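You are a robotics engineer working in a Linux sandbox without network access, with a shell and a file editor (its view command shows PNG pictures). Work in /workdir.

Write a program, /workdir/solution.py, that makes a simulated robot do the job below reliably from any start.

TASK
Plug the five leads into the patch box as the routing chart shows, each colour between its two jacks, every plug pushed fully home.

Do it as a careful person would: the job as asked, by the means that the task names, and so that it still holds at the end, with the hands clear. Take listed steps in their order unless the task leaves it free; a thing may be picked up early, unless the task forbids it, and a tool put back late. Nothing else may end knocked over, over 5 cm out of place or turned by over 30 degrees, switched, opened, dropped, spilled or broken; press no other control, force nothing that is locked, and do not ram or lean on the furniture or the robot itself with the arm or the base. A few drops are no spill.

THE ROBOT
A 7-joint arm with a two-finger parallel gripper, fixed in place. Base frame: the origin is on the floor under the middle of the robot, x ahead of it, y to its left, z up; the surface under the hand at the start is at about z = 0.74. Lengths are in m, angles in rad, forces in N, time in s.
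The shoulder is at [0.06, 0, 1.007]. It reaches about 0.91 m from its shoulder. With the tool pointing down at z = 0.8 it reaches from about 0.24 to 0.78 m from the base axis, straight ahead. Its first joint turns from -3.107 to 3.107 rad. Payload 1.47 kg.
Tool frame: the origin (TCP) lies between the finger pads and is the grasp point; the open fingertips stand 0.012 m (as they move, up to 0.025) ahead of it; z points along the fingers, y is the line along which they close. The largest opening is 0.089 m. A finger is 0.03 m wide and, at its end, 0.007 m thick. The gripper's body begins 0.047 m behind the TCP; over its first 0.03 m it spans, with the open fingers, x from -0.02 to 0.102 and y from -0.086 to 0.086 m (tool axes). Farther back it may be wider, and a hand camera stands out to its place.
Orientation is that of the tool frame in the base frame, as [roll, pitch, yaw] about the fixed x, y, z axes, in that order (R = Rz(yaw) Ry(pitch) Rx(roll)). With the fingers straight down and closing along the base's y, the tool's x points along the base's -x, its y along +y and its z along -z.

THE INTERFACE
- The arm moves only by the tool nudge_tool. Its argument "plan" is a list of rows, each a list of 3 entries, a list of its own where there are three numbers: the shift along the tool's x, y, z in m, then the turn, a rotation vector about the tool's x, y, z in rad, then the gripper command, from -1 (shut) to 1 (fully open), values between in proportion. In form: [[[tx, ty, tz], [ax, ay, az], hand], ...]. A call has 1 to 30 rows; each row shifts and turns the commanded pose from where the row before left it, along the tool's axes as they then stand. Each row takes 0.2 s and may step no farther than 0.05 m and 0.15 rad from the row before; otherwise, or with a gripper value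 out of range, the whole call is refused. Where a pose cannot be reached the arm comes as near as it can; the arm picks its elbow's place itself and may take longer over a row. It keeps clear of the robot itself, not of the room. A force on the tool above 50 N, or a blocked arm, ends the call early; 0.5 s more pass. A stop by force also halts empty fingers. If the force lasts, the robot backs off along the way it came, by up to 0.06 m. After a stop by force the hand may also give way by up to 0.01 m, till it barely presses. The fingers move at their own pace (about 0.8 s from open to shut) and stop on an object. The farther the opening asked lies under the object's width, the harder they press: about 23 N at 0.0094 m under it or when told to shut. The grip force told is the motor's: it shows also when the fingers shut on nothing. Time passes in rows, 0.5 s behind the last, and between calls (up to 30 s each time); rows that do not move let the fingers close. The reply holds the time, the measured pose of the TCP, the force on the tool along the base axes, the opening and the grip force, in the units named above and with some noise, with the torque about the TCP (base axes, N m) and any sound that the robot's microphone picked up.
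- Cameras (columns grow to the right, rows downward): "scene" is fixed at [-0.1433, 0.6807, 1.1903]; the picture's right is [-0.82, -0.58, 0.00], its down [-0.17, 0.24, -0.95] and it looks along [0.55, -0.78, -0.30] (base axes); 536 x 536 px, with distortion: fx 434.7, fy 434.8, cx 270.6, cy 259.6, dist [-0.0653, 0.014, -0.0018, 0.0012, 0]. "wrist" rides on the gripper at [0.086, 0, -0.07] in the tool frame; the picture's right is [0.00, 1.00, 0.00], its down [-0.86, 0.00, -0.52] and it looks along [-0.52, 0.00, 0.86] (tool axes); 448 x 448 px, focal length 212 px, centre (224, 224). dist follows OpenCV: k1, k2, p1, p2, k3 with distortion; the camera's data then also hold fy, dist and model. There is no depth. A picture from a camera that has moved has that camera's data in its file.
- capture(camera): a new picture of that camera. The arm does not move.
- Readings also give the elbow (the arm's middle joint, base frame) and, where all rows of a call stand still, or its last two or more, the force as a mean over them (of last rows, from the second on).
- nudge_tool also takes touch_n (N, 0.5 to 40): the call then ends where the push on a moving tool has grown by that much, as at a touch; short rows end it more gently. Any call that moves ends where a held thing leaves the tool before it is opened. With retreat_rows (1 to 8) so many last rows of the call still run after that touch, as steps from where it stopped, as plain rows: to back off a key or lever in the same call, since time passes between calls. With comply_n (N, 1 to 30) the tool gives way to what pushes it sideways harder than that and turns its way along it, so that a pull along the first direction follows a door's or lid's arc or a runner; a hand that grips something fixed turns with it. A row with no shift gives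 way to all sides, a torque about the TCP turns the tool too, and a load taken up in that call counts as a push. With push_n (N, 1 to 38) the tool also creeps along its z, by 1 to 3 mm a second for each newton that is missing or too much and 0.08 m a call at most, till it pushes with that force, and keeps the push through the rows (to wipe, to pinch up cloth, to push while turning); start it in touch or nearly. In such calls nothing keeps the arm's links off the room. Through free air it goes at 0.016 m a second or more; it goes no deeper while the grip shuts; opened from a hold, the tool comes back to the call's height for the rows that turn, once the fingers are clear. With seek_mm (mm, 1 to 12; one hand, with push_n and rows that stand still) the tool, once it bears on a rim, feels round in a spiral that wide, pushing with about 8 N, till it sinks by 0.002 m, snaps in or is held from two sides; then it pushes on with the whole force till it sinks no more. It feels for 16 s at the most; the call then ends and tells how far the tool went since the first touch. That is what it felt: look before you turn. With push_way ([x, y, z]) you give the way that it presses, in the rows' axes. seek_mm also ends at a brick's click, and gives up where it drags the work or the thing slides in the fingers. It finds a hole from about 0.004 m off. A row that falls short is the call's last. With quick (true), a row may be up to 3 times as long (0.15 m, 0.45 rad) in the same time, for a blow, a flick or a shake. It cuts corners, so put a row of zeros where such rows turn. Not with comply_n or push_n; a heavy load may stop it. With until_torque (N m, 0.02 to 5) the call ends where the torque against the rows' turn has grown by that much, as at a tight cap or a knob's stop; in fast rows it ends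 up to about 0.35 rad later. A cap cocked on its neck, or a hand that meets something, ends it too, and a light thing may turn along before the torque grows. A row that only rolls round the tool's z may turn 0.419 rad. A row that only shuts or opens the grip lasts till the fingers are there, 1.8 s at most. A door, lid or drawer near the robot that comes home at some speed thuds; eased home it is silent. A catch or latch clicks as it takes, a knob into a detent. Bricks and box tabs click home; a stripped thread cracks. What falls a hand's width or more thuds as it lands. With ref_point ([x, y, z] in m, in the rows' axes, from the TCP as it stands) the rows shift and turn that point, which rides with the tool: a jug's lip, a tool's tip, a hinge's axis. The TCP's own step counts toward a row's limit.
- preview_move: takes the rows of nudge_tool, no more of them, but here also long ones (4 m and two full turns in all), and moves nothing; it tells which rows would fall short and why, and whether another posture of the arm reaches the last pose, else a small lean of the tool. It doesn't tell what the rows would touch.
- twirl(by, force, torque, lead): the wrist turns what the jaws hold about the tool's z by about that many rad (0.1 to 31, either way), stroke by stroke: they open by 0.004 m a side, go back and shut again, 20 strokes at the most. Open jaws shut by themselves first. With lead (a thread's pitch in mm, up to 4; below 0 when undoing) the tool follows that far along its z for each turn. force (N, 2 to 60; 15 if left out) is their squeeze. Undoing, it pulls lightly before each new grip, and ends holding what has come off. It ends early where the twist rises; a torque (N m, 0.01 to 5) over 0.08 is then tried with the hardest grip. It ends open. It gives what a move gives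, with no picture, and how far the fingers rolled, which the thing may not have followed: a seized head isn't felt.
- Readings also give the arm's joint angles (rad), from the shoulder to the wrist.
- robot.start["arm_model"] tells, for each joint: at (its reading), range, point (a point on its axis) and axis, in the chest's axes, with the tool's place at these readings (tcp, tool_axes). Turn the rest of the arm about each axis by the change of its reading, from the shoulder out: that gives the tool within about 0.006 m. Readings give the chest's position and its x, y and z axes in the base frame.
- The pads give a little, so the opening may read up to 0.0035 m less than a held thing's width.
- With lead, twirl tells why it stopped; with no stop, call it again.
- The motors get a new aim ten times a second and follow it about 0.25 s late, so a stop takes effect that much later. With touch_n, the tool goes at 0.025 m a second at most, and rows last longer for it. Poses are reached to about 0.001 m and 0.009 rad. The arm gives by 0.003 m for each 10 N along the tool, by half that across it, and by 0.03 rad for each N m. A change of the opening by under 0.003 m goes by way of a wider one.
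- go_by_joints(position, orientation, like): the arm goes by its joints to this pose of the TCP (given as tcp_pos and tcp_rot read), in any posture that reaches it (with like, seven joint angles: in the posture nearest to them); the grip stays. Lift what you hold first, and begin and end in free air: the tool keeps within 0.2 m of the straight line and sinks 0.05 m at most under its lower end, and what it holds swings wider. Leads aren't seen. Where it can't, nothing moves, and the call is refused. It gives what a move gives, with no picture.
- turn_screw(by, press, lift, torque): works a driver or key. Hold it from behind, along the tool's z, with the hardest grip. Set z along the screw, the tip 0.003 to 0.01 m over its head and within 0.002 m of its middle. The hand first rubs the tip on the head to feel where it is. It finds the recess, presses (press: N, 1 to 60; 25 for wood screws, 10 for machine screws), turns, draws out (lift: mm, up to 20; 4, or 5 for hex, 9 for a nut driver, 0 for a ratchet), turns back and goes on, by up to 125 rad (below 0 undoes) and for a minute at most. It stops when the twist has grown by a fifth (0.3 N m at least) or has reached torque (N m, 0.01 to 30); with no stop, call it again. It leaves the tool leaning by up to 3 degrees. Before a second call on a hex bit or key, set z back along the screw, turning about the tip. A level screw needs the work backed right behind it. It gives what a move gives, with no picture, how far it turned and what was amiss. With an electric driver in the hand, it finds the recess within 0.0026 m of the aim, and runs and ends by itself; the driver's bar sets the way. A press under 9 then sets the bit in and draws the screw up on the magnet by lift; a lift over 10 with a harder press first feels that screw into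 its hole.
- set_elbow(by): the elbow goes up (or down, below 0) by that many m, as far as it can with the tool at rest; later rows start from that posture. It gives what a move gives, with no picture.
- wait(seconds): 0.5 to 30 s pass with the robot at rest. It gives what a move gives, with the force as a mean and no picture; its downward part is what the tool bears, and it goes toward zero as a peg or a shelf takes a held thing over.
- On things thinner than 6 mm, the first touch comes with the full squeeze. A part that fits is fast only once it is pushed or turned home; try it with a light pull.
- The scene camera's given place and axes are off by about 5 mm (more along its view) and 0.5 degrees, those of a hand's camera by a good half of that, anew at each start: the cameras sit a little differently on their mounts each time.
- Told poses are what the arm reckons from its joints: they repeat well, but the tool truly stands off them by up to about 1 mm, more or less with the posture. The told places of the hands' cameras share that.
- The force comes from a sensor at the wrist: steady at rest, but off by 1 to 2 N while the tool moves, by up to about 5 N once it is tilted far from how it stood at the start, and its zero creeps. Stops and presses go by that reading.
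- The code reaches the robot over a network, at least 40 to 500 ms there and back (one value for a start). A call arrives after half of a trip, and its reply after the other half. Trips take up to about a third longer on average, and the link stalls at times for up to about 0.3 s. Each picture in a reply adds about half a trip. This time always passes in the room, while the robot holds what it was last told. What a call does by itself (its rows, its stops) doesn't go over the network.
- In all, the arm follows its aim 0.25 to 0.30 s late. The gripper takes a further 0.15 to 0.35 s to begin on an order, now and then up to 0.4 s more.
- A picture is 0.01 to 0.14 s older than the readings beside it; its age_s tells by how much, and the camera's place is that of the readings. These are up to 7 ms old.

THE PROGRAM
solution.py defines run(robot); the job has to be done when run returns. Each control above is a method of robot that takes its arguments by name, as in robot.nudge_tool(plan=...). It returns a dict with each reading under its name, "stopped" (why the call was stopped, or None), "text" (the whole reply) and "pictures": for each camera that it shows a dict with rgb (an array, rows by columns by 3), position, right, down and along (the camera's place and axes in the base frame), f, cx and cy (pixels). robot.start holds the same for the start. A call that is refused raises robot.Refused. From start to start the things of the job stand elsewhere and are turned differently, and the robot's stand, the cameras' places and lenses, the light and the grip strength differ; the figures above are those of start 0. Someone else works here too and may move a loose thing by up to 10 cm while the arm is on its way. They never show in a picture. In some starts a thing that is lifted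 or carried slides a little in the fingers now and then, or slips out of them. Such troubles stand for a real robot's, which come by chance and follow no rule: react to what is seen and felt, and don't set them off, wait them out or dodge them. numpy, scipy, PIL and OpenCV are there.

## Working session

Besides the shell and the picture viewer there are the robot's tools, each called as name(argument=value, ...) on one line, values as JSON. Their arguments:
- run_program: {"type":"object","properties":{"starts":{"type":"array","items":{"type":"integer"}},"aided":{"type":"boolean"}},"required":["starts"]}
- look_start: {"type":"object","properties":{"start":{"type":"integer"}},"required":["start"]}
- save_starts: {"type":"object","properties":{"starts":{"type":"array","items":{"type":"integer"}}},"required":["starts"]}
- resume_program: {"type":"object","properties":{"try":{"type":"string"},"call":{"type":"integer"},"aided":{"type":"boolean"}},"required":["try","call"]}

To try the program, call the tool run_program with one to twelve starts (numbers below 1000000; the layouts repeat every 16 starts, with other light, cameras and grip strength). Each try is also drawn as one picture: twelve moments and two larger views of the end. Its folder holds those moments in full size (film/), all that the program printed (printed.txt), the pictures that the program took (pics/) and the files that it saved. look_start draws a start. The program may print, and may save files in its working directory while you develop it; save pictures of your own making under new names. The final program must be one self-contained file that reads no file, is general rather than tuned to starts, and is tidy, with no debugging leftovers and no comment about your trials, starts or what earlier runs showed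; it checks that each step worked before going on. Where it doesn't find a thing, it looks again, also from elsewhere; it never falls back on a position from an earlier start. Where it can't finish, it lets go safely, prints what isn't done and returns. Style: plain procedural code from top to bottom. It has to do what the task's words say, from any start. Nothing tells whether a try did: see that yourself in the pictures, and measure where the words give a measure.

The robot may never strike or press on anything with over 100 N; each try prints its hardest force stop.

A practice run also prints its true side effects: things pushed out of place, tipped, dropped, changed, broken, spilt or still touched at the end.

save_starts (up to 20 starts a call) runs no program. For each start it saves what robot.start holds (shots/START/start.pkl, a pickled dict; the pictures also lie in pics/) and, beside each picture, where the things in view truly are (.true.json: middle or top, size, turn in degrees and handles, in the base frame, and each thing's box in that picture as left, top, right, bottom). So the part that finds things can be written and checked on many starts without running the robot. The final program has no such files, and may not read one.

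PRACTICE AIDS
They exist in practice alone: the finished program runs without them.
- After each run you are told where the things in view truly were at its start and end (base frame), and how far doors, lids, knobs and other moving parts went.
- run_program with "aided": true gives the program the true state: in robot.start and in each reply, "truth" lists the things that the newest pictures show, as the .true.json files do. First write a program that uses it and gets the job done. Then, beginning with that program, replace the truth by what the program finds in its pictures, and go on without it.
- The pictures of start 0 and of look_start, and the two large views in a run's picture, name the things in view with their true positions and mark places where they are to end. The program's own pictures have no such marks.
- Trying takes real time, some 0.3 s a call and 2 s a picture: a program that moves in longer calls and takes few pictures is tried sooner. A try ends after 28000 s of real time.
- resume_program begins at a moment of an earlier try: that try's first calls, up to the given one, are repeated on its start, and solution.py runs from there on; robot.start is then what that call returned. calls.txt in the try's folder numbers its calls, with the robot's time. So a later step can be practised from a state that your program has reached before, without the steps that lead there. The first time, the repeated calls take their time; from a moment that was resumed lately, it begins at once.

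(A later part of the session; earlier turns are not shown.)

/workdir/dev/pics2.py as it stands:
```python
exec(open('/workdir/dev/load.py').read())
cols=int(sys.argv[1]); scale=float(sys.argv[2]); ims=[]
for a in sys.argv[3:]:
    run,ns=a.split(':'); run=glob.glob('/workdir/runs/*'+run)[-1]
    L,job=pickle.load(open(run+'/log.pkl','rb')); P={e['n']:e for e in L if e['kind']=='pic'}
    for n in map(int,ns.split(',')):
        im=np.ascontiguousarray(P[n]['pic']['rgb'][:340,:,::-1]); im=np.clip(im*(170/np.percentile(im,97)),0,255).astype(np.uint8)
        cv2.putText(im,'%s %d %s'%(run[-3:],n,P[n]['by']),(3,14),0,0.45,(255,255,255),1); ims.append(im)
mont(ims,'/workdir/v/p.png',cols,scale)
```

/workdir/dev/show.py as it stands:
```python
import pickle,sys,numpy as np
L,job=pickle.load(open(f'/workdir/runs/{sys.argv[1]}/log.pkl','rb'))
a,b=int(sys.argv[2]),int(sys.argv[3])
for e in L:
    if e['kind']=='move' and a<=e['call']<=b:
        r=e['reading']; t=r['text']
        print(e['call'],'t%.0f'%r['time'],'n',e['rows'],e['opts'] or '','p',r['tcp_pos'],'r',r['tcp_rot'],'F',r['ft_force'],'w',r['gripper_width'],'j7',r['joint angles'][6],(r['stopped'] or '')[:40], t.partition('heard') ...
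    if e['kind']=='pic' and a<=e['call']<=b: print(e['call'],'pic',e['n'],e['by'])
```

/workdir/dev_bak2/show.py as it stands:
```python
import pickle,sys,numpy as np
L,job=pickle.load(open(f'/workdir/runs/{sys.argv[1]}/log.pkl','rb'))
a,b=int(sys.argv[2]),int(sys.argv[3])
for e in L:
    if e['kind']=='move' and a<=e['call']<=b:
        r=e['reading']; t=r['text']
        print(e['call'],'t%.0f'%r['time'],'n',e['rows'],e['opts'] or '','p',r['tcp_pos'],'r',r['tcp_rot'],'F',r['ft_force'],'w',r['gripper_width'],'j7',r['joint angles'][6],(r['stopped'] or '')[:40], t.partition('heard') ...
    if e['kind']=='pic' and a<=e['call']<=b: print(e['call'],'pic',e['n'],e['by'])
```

View /workdir/v/p.png

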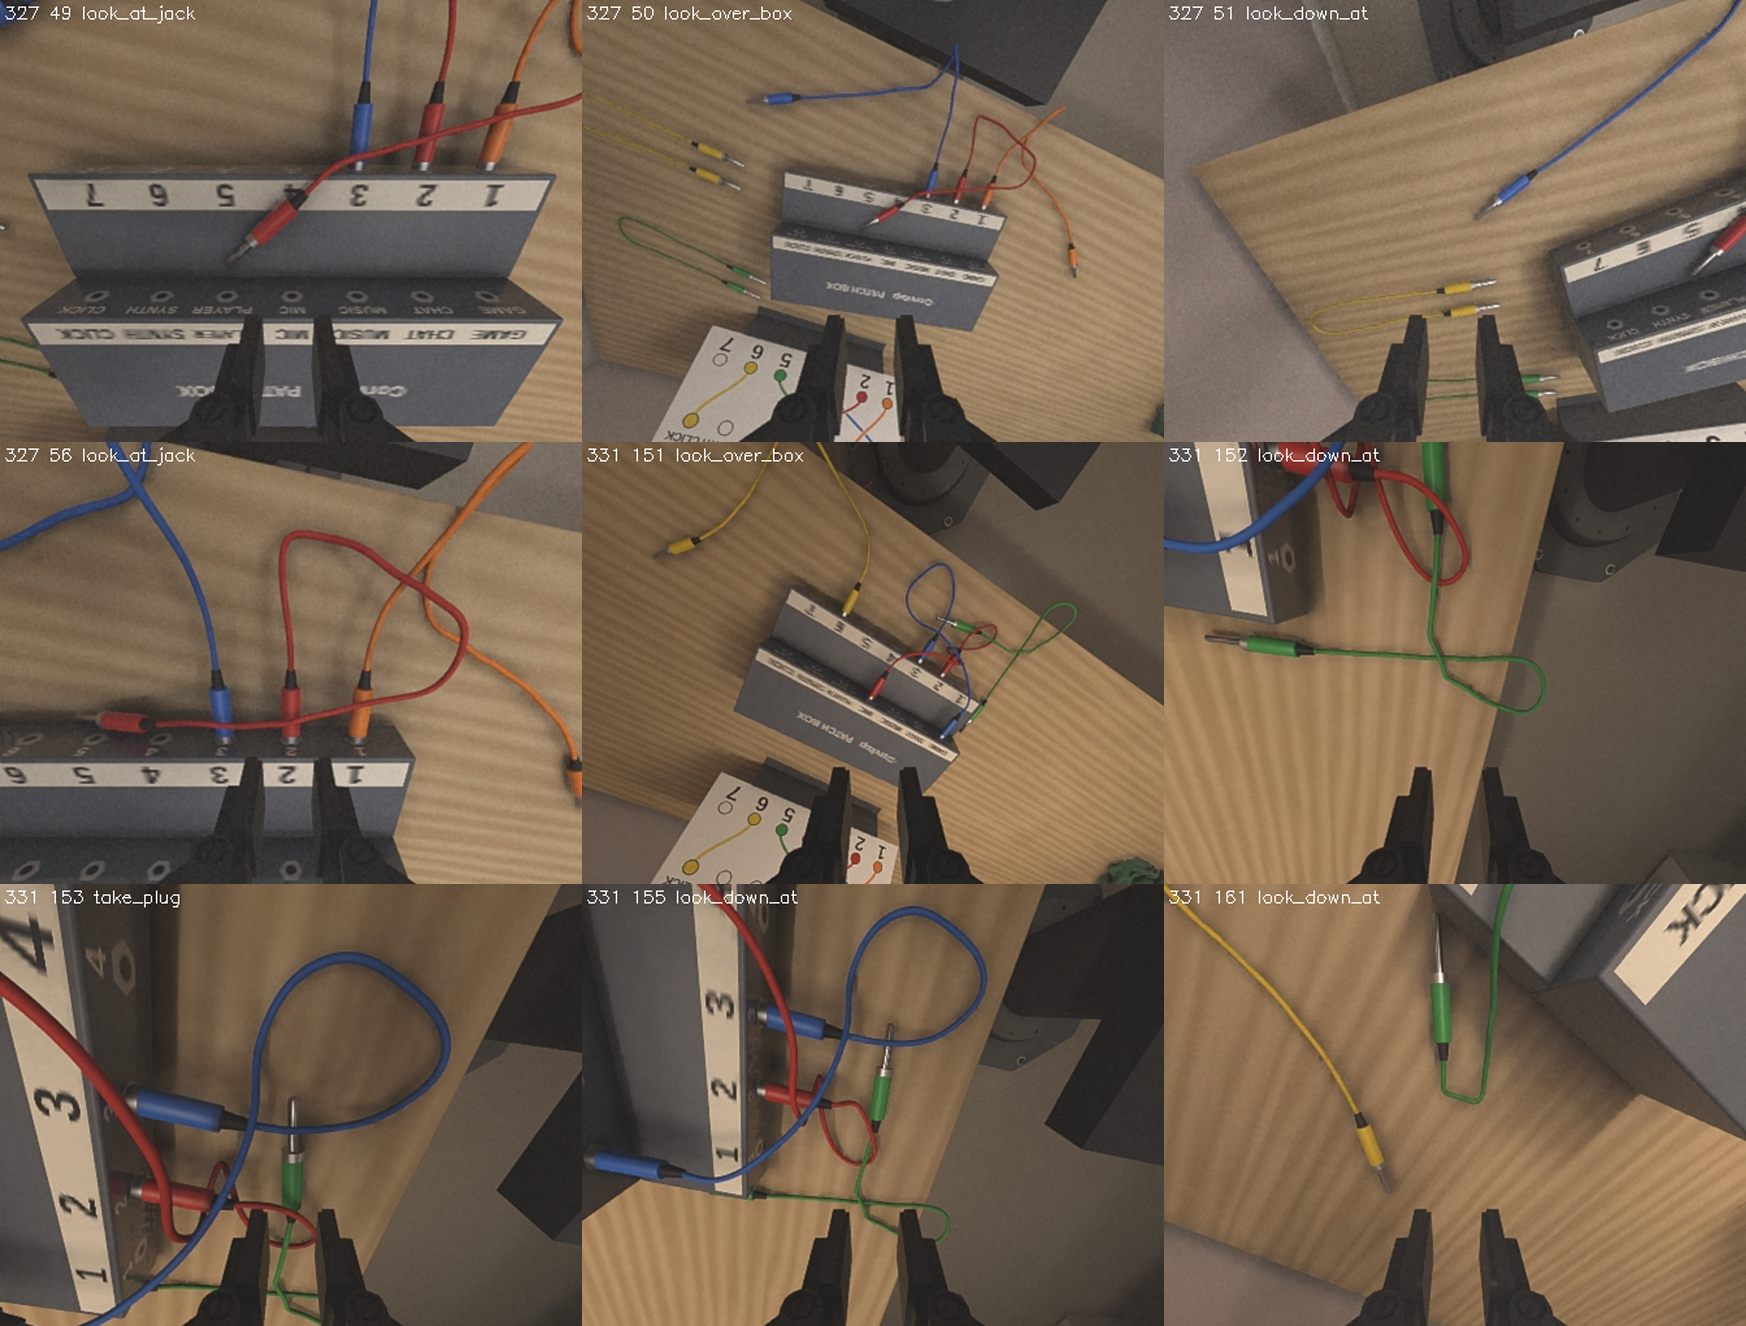

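```bash
cd /workdir && python3 dev/show.py 026_start331 436 447 | cut -c1-230; python3 dev/show.py 026_start327 112 128 | cut -c1-230; python3 dev/pics2.py 2 1.6 331:122,123 327:27,28; for r in 321 323 328 329 333 335; do python3 dev/brief.py 026_start$r q | grep -v SHORT | cut -c1-170; done
```

```text
436 t1067 n 14 {'touch_n': 7} p [0.3608, 0.0232, 0.8945] r [-3.14, 0.002, 3.121] F [-0.6, 0.0, -0.1] w 0.0127 j7 -2.594  
437 t1068 n 3 {'touch_n': 7} p [0.3634, 0.0216, 0.8948] r [3.136, -0.004, 3.12] F [-0.5, 0.1, -0.4] w 0.0127 j7 -2.608  
438 pic 122 plug_in
439 t1070 n 4  p [0.3647, 0.0217, 0.8744] r [3.136, -0.004, 3.12] F [-0.5, 0.3, -0.2] w 0.0127 j7 -2.611  
440 t1075 n 17 {'touch_n': 4} p [0.3643, 0.0213, 0.7912] r [3.136, -0.004, 3.12] F [-0.6, 0.0, -0.3] w 0.0127 j7 -2.669  
441 t1076 n 4  p [0.3645, 0.0216, 0.7859] r [3.136, -0.004, 3.12] F [-0.5, 0.1, -0.4] w 0.0127 j7 -2.683  
442 pic 123 plug_in
443 t1081 n 18 {'touch_n': 6} p [0.3902, 0.0218, 0.7858] r [3.136, -0.004, 3.122] F [2.3, 1.4, -2.6] w 0.0127 j7 -2.801 stopped in row 16: the force on the tool 
444 t1084 n 10 {'touch_n': 30} p [0.3982, 0.0214, 0.7829] r [3.136, -0.031, 3.124] F [-23.0, 3.6, 10.5] w 0.0127 j7 -2.941  
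445 t1085 n 1  p [0.3983, 0.0212, 0.7835] r [3.135, -0.037, 3.126] F [-0.6, 3.2, 1.7] w 0.0127 j7 -2.941  
446 t1089 n 18 {'touch_n': 20} p [0.363, 0.0223, 0.7817] r [3.136, -0.037, 3.126] F [-0.4, 0.0, -0.3] w 0.0127 j7 -2.733  
447 t1095 n 4 {'touch_n': 7} p [0.3632, 0.0216, 0.8941] r [3.135, -0.035, 3.126] F [-0.4, 0.2, -0.5] w 0.0127 j7 -2.637  
112 t275 n 17 {'touch_n': 7} p [0.2666, 0.1378, 0.8955] r [3.138, 0.005, -2.983] F [0.2, -0.5, -0.2] w 0.0129 j7 -2.351  
113 pic 27 plug_in
114 t276 n 4  p [0.2701, 0.1388, 0.8754] r [3.138, -0.091, -2.983] F [-0.1, -0.6, -0.1] w 0.0129 j7 -2.409  
115 t280 n 17 {'touch_n': 4} p [0.2708, 0.1387, 0.7949] r [3.14, -0.091, -2.981] F [-0.2, -0.4, -0.2] w 0.0129 j7 -2.454  
116 t282 n 4  p [0.271, 0.1388, 0.7889] r [3.14, -0.091, -2.981] F [-0.2, -0.1, -0.3] w 0.0129 j7 -2.463  
117 pic 28 plug_in
118 t284 n 17 {'touch_n': 6} p [0.2825, 0.1408, 0.7877] r [3.14, -0.101, -2.976] F [-0.9, 0.0, -0.2] w 0.0129 j7 -2.515 stopped in row 9: the force on the tool  
119 t289 n 5 {'push_n': 15, 'seek_mm': 6, 'push_way': [-0.9951638926180604, 5.856442553765447e-16, -0.09822844205865112]} p [0.3038, 0.1461, 0.7899] r [3.135, -0.223, -2.979] F [0.7, 0.4, -1.1] w 0.0129 j7 -2.74 stopped in row 5: 
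120 t291 n 6 {'touch_n': 30} p [0.3055, 0.1457, 0.7889] r [3.131, -0.242, -2.972] F [-16.6, -0.8, 5.1] w 0.0129 j7 -2.793  
121 t292 n 1 {'touch_n': 30} p [0.3062, 0.1461, 0.789] r [3.131, -0.244, -2.972] F [-17.5, -1.0, 6.3] w 0.0129 j7 -2.798  
122 t293 n 1 {'touch_n': 30} p [0.3074, 0.1463, 0.7884] r [3.133, -0.244, -2.972] F [-18.0, -0.6, 6.4] w 0.0129 j7 -2.806  
123 t294 n 1 {'touch_n': 30} p [0.3087, 0.1463, 0.7881] r [3.131, -0.246, -2.973] F [-18.3, -0.4, 6.1] w 0.0129 j7 -2.815  
124 t294 n 1 {'touch_n': 30} p [0.3099, 0.1466, 0.788] r [3.131, -0.246, -2.973] F [-18.4, -0.6, 6.1] w 0.0129 j7 -2.822  
125 t295 n 1 {'touch_n': 30} p [0.312, 0.1469, 0.7882] r [3.131, -0.246, -2.973] F [-18.2, -0.9, 5.9] w 0.0129 j7 -2.833  
126 t296 n 1 {'touch_n': 30} p [0.3134, 0.1473, 0.7882] r [3.131, -0.246, -2.971] F [-17.9, -0.7, 6.5] w 0.0129 j7 -2.84  
127 t297 n 1  p [0.3135, 0.1473, 0.7883] r [3.126, -0.243, -2.97] F [-2.0, -0.6, 3.3] w 0.0129 j7 -2.84  
128 t302 n 23 {'touch_n': 20} p [0.2693, 0.1391, 0.7869] r [3.128, -0.243, -2.97] F [0.2, -0.2, -0.1] w 0.0129 j7 -2.66  
== 026_start321 end 1850s c800 p191 seeks 4 All five leads are plugged in.
250s c103 p23 orange,(1,1)
      c103 p23 LEADSHIFT shift=[-0.0776, 0.063, 0.0] EFFORT1 take0.94 box7+2 h2/1
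      c127 p30 DROP pos=[0.4885, 0.2392, 0.8901] local=[0.0126, 0.096, 0.1502] where=(plug_in) seatNONE
      c134 p31 FAILED step=(orange, (1, 1))
330s c134 p31 orange,(1,1) EFFORT1 EFFORT2
      c156 p40 FAILED step=(orange, (1, 1))
466s c191 p47 red,(1,3)
      c191 p47 BOXSHIFT d=0.0882 a=1.2280
      c194 p48 BEARINGS moved=True take0.96 box10+3 h0/1
      c227 p59 DROP pos=[0.5015, 0.1443, 0.8901] local=[0.0129, 0.0, 0.1502] where=(plug_in) seatNONE
      c234 p60 FAILED step=(red, (1, 3))
551s c234 p60 red,(1,3) EFFORT1 EFFORT2
      c263 p69 FAILED step=(red, (1, 3))
606s c263 p69 red,(1,3)
      c267 p70 UNPLUG jack=(0, 1)
      c275 p70 sound what=: pop spot[-0.11,0.29] r0.070
      c278 p71 sound what=: thud box8+2 HAND-4/-4 push1 21.6 seek 1.1 p2(1.0 s1 11N) p2(0.6 s1 15N) p2(0.1 s1 17N) seat-2.0
718s c302 p74 red,(1,3) take0.96 box9+3 h-2/0
      c322 p79 DROP pos=[0.503, 0.1445, 0.8749] local=[0.0145, -0.0, 0.135] where=(plug_in) seatNONE
      c329 p80 FAILED step=(red, (1, 3))
776s c329 p80 red,(1,3) EFFORT1 EFFORT2
      c354 p89 FAILED step=(red, (1, 3))
825s c354 p89 red,(1,3)
      c358 p90 UNPLUG jack=(0, 1)
      c364 p90 sound what=: pop spot[-0.11,0.29] r0.070
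      c367 p91 SNAG pos=[0.4654, 0.2295, 1.2937] why=stopped in row 16: the force on the tool changed by as much
      c368 p91 SNAG pos=[0.4657, 0.229, 1.2929] why=stopped in row 1: the force on the tool changed by as much a
      c369 p91 SNAG pos=[0.4656, 0.2299, 1.2928] why=stopped in row 1: the force on the tool changed by as much a spot[-0.11,0.29] r0.070
      c369 p91 PUTDOWN pose=[0.345, 0.415, 0.7464, 1.8904, 0.0]
      c370 p91 STOP pos=(0.4541, 0.2608, 1.2317) why=stopped in row 7: the held thing left the tool; the commanded pose is now the measured one
      c370 p91 SNAG pos=[0.4541, 0.2608, 1.2317] why=stopped in row 7: the held thing left the tool; the commande
      c379 p91 FAILED step=(red, (1, 3))
917s c379 p91 red,(0,1) take0.85 GRIP a2.6 w12.9 spot[-0.14,0.29] r0.033 box8+2 HAND5/-5 push1 11.5 p2(5.6 s0 14N) p2(2.7 s0 12N) p2(0.4 s0 13N) p2(-1.8 s0 13N) p2(-3.6 s
1161s c485 p112 orange,(1,1)
      c489 p113 UNPLUG jack=(0, 0) GRIP a0.0 w13.7 seat7.0 seat8.0 seat8.0
      c507 p116 FAILED step=(orange, (1, 1))
1497s c615 p137 green,(1,2)
      c615 p137 LEADSHIFT shift=[-0.0972, 0.0235, 0.0] take0.94 box3+6 h0/0 push1 11.0 p2(1.9 s0 9N) p2(-0.4 s1 14N) p2(-0.5 s1 19N) seat-1.5
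1570s c646 p144 yellow,(1,6)
      c646 p144 BOXSHIFT d=0.0294 a=0.5176
      c650 p145 BEARINGS moved=True take0.91 box2+4 h0/1 push1 11.0 p2(0.3 s1 10N) p2(-0.9 s1 18N) seat-2.0
1656s c691 p158 inspect,(9,9) seat8.0 seat8.0 seat8.0
      c704 p162 UNPLUG jack=(0, 0) GRIP a0.0 w13.7
      c708 p162 sound what=: pop seat23.5 seat23.5 seatNONE seat6.5 seat6.5 seat7.0
      c725 p168 UNPLUG jack=(1, 0)
      c729 p168 sound what=: pop
      c729 p168 REPUSH gap=0.0065 push1 17.2 seek 1.7 p2(1.6 s0 12N) p2(-0.9 s1 13N) p2(-1.7 s1 17N) seat-0.5 seat-1.0 seat0.0 seat-1.0 seat-1.0 seat0.5 seat-0.5 seat-0.5
1772s c757 p177 inspect,(9,9) seat22.5 seat23.5 seatNONE
      c768 p181 UNPLUG jack=(0, 0)
      c772 p181 REPUSH gap=0.0225 push1 22.2 seek -1.7 p2(-1.9 s1 8N) p2(-2.3 s1 18N) seat0.0 seat-0.5 seat-0.5 seat0.0 seat-0.5 seat-0.5 seat0.0 seat-0.5 seat-0.5 seat-1
== 026_start323 end 1391s c572 p128 seeks 1 All five leads are plugged in.
33s c24 p9 red,(0,1)
      c24 p9 BOXSHIFT d=0.0719 a=1.4617
      c28 p10 BEARINGS moved=True take0.97 spot[-0.14,0.28] r0.092 box10+0 h-0/-0
      c67 p21 DROP pos=[0.3192, 0.2616, 0.8169] local=[-0.0667, 0.096, 0.0767] where=(plug_in) seatNONE
      c77 p22 FAILED step=(red, (0, 1))
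151s c77 p22 orange,(0,0)
      c77 p22 BOXSHIFT d=0.0758 a=3.6617 LOWSTOCK0.5550 take0.94 spot[-0.18,0.33] r0.029 TW
      c111 p27 PUTDOWN pose=[0.36, 0.395, 0.7467, 0.9151, 0.0]
      c118 p27 FAILED step=(orange, (0, 0))
293s c118 p27 yellow,(0,5) LOWSTOCK0.5601
      c124 p28 BEARINGS moved=False take0.94 spot[-0.01,-0.29] r0.046
      c151 p38 DROP pos=[0.374, -0.2093, 1.3152] local=[0.0435, -0.3644, 0.575] where=(lay_lead)
      c152 p38 sound what=: thud seatNONE
      c158 p39 FAILED step=(yellow, (0, 5))
480s c197 p46 orange,(0,0) take0.95 spot[-0.09,-0.05] r0.090 box8+1 h-2/-1
      c224 p52 DROP pos=[0.3269, 0.3084, 0.7879] local=[-0.0651, 0.1439, 0.0477] where=(plug_in) seatNONE
      c231 p53 FAILED step=(orange, (0, 0))
749s c299 p67 blue,(0,2) take0.87 spot[0.0,-0.26] r0.065
      c316 p71 sound what=: thud box8+2 h-1/-0 push1 11.0 p2(2.6 s0 10N) p2(-0.8 s1 11N) p2(-1.0 s1 18N) seat-2.0
854s c339 p74 red,(1,3)
      c339 p74 LEADSHIFT shift=[-0.0714, 0.07, 0.0] take0.96 box8+4 h1/0 push1 10.8 p2(1.4 s0 10N) p2(-1.6 s1 12N) p2(-1.8 s1 17N) seat-1.5
1350s c543 p116 inspect,(9,9) seat-1.5 seat-2.5 seatNONE seat0.0 seat-1.5 seat-1.5 seat-2.0 seat-1.5 seat-1.5 seat-1.5 seat-1.0
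== 026_start328 end 1276s c506 p108 seeks 3 All five leads are plugged in.
39s c26 p9 orange,(0,0)
      c26 p9 LEADSHIFT shift=[0.0198, -0.098, 0.0] EFFORT1 take0.88 spot[-0.02,0.34] r0.123
      c54 p16 DROP pos=[0.5365, 0.3429, 1.2636] local=[0.0342, 0.4102, 0.5235] where=(lay_lead)
      c55 p16 sound what=: thud seatNONE
      c61 p17 FAILED step=(orange, (0, 0))
125s c61 p17 red,(0,1)
      c61 p17 LEADSHIFT shift=[-0.0959, 0.0283, 0.0] take0.93 spot[-0.08,0.3] r0.123
      c83 p21 DROP pos=[0.393, 0.1949, 1.0731] local=[-0.0392, 0.2177, 0.333] where=(carry, plug_in)
      c84 p21 sound what=: thud
      c85 p21 SNAG pos=[0.393, 0.1949, 1.0731] why=the held thing left seatNONE
      c91 p22 FAILED step=(red, (0, 1))
208s c91 p22 red,(0,1) take0.95 spot[-0.13,0.38] r0.091
      c111 p26 DROP pos=[0.4155, 0.3815, 1.1833] local=[-0.0922, 0.3979, 0.4432] where=(lay_lead)
      c112 p26 sound what=: thud seatNONE
      c118 p27 FAILED step=(red, (0, 1))
696s c266 p55 yellow,(1,6) take0.87
      c278 p59 ASIDE side=-1.0000
      c282 p59 SNAG pos=[0.2417, -0.4422, 0.8231] why=short
      c287 p59 SNAG pos=[0.2448, -0.4447, 0.8208] why=short box4+4 h1/-0 push1 11.6 p2(1.2 s0 9N) p2(-0.6 s1 15N) p2(-1.0 s1 20N) seat0.0
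== 026_start329 end 1566s c653 p141 seeks 2 All five leads are plugged in.
135s c62 p16 red,(0,1) take0.97 spot[-0.08,0.28] r0.069 TW
      c82 p20 DROP pos=[0.3916, 0.4931, 1.3145] local=[-0.0543, 0.3629, 0.5745] where=(lay_lead)
      c83 p20 sound what=: thud seatNONE
      c90 p21 FAILED step=(red, (0, 1))
211s c90 p21 red,(0,1) EFFORT1 take0.97 spot[-0.07,0.29] r0.069 TW box9+1 h-1/0 push1 11.3 p2(1.6 s0 9N) p2(-1.0 s1 14N) p2(-1.0 s1 18N) seat-1.0
329s c137 p33 blue,(0,2) take0.91 spot[-0.01,-0.27] r0.038 box8+2 h1/1
      c163 p38 DROP pos=[0.3069, 0.1895, 0.8216] local=[-0.0679, 0.048, 0.0816] where=(plug_in) seatNONE
      c173 p39 FAILED step=(blue, (0, 2))
427s c173 p39 blue,(0,2) take0.95 spot[0.0,-0.26] r0.028
      c193 p43 DROP pos=[0.3312, -0.2176, 1.2536] local=[0.0482, -0.343, 0.5136] where=(lay_lead)
      c194 p43 sound what=: thud seatNONE
      c201 p44 FAILED step=(blue, (0, 2))
503s c201 p44 blue,(0,2) EFFORT1 take0.92 spot[-0.01,-0.27] r0.042 box8+2 HAND5/-8 push1 11.0 p2(3.8 s0 17N) p2(3.3 s0 19N) p2(3.0 s0 20N)
      c235 p51 NOSNAP jack=(0, 2) spot[-0.2,0.22] r0.037 TW
      c236 p51 PUTDOWN pose=[0.215, 0.385, 0.7465, 2.0026, 0.0]
      c245 p51 FAILED step=(blue, (0, 2))
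638s c245 p51 blue,(0,2)
      c251 p53 CLEAR shares=() take0.97 spot[-0.01,-0.27] r0.042 box8+2 h1/0 push1 11.1 p2(1.0 s0 9N) p2(-1.0 s1 13N) p2(-1.2 s1 19N) seat-1.0
889s c352 p74 blue,(1,0) take0.92 GRIP a6.6 w21.6
      c369 p77 FAILED step=(blue, (1, 0))
921s c369 p77 blue,(1,0) take0.93 GRIP a6.2 w21.6
      c385 p80 FAILED step=(blue, (1, 0))
952s c385 p80 blue,(1,0) take0.94 GRIP a6.3 w21.6
      c401 p83 FAILED step=(blue, (1, 0))
982s c401 p83 blue,(1,0)
      c405 p84 UNPLUG jack=(0, 2)
      c413 p84 sound what=: pop spot[-0.1,0.27] r0.120 TW box8+2 h-0/-1 push1 27.9 seek 9.9 p2(2.7 s0 13N) p2(0.8 s1 14N) p2(-0.7 s1 17N) seat-1.5
1096s c440 p88 blue,(1,0) EFFORT1 take0.94 box4+5 h0/-0 push1 11.5 p2(2.5 s0 9N) p2(-0.4 s1 11N) p2(-0.5 s1 17N) seat-2.0
1458s c591 p122 green,(1,2) take0.96 box4+7 HAND-2/-4 push1 32.7 seek 4.3 p2(2.0 s1 10N) p2(1.7 s1 19N) seat-1.5
== 026_start333 end 1363s c603 p129 seeks 6 All five leads are plugged in.
253s c106 p23 blue,(0,2) take0.86 spot[-0.06,-0.26] r0.095
      c121 p27 DROP pos=[0.5085, -0.2744, 1.0458] local=[0.175, -0.3057, 0.3064] where=(carry, lay_lead)
      c122 p27 sound what=: thud
      c123 p27 SNAG pos=[0.5085, -0.2744, 1.0458] why=the held thing left seatNONE
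      c128 p28 FAILED step=(blue, (0, 2))
298s c128 p28 blue,(0,2) EFFORT1 take0.91 spot[-0.06,-0.25] r0.095
      c151 p33 DROP pos=[0.2843, -0.3127, 1.2422] local=[-0.0491, -0.3442, 0.5028] where=(lay_lead)
      c152 p33 sound what=: thud seatNONE
      c158 p34 FAILED step=(blue, (0, 2))
372s c158 p34 blue,(0,2) EFFORT1 take0.89 GRIP a12.8 w22.0
      c176 p38 FAILED step=(blue, (0, 2))
402s c176 p38 blue,(0,2)
      c176 p38 LEADSHIFT shift=[-0.0823, 0.0568, 0.0] take0.90 GRIP a12.1 w22.0
      c192 p41 FAILED step=(blue, (0, 2))
424s c192 p41 blue,(0,2)
      c192 p41 LEADSHIFT shift=[-0.0462, -0.0887, 0.0]
      c196 p42 CABLE colour=blue GRIP a0.0 w3.6 spot[-0.08,-0.21] r0.067 spot[0.01,-0.26] r0.037
      c213 p44 PUTDOWN pose=[0.34, -0.23, 0.7459, -1.3295, 0.0]
      c221 p44 FAILED step=(blue, (0, 2))
514s c221 p44 blue,(0,2)
      c221 p44 LEADSHIFT shift=[-0.0631, 0.0776, 0.0] EFFORT1 take0.90 spot[-0.12,-0.27] r0.034
      c243 p51 DROP pos=[0.2888, -0.2572, 0.8429] local=[-0.0447, -0.2887, 0.1035] where=(carry, lay_lead)
      c245 p51 SNAG pos=[0.2888, -0.2572, 0.8429] why=the held thing left seatNONE
      c251 p52 FAILED step=(blue, (0, 2))
568s c251 p52 blue,(0,2) EFFORT1 take0.89 spot[-0.12,-0.27] r0.032 box8+2 h-2/-1 push1 28.0 seek 8.0 p2(3.1 s0 12N) p2(2.3 s0 16N) p2(1.0 s0 16N) p2(1.0 s0 19N) p2(0.8 s0
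      c289 p59 NOSNAP jack=(0, 2) spot[0.1,0.27] r0.040
      c290 p59 PUTDOWN pose=[0.43, 0.3, 0.7459, 0.925, 0.0]
      c298 p59 FAILED step=(blue, (0, 2))
700s c298 p59 blue,(0,2)
      c304 p61 CLEAR shares=() take0.78 spot[0.03,0.27] r0.047 box8+2 HAND2/-6 push1 21.2 seek 4.3 p2(2.9 s0 15N) p2(-0.0 s0 11N) p2(-2.6 s0 12N) p2(-5.8 s0 12N) p2(-7.6 
1330s c576 p117 inspect,(9,9) seatNONE seat-1.0 seat-1.5 seat-1.5 seat-0.5 seat-1.5 seat-1.5 seat-1.0 seat-2.0 seat-1.0 seat-1.0
== 026_start335 end 1284s c550 p128 seeks 5 All five leads are plugged in.
375s c147 p30 red,(1,3)
      c147 p30 LEADSHIFT shift=[0.0743, -0.067, 0.0] take0.96
      c161 p34 DROP pos=[0.246, 0.466, 0.8698] local=[-0.0541, 0.393, 0.1292] where=(carry, plug_in)
      c162 p34 sound what=: thud
      c163 p34 SNAG pos=[0.246, 0.466, 0.8698] why=the held thing left seatNONE
      c169 p35 FAILED step=(red, (1, 3))
416s c169 p35 red,(1,3) EFFORT1 take0.96 box10+3 h-1/0 push1 10.1 p2(0.8 s0 9N) p2(-2.1 s1 15N) p2(-2.4 s1 17N) seat-1.5
505s c212 p47 orange,(1,1) take0.96
      c226 p51 DROP pos=[0.333, 0.4402, 0.8441] local=[0.0256, 0.3478, 0.1035] where=(carry, plug_in)
      c228 p51 SNAG pos=[0.333, 0.4402, 0.8441] why=the held thing left seatNONE
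      c233 p52 FAILED step=(orange, (1, 1))
540s c233 p52 orange,(1,1) EFFORT1 take0.97 box5+4 h0/1 push1 10.9 p2(1.0 s0 9N) p2(-1.1 s1 16N) p2(-1.2 s1 17N) seat-0.5
906s c381 p84 green,(1,2) take0.96 box4+8 h-3/-1
      c402 p89 DROP pos=[0.3927, 0.1464, 0.845] local=[0.0162, 0.048, 0.1044] where=(plug_in) seatNONE
      c412 p90 FAILED step=(green, (1, 2))
974s c412 p90 green,(1,2)
      c412 p90 LEADSHIFT shift=[-0.0736, 0.0677, 0.0] EFFORT1 EFFORT2
      c433 p98 FAILED step=(green, (1, 2))
1015s c433 p98 green,(1,2)
      c438 p99 UNPLUG jack=(0, 4)
      c442 p99 sound what=: pop spot[-0.07,-0.37] r0.086 box4+6 h0/1 push1 27.5 seek 1.9 p2(1.8 s0 10N) p2(-1.6 s1 12N) p2(-1.7 s1 16N) seat-1.5
```

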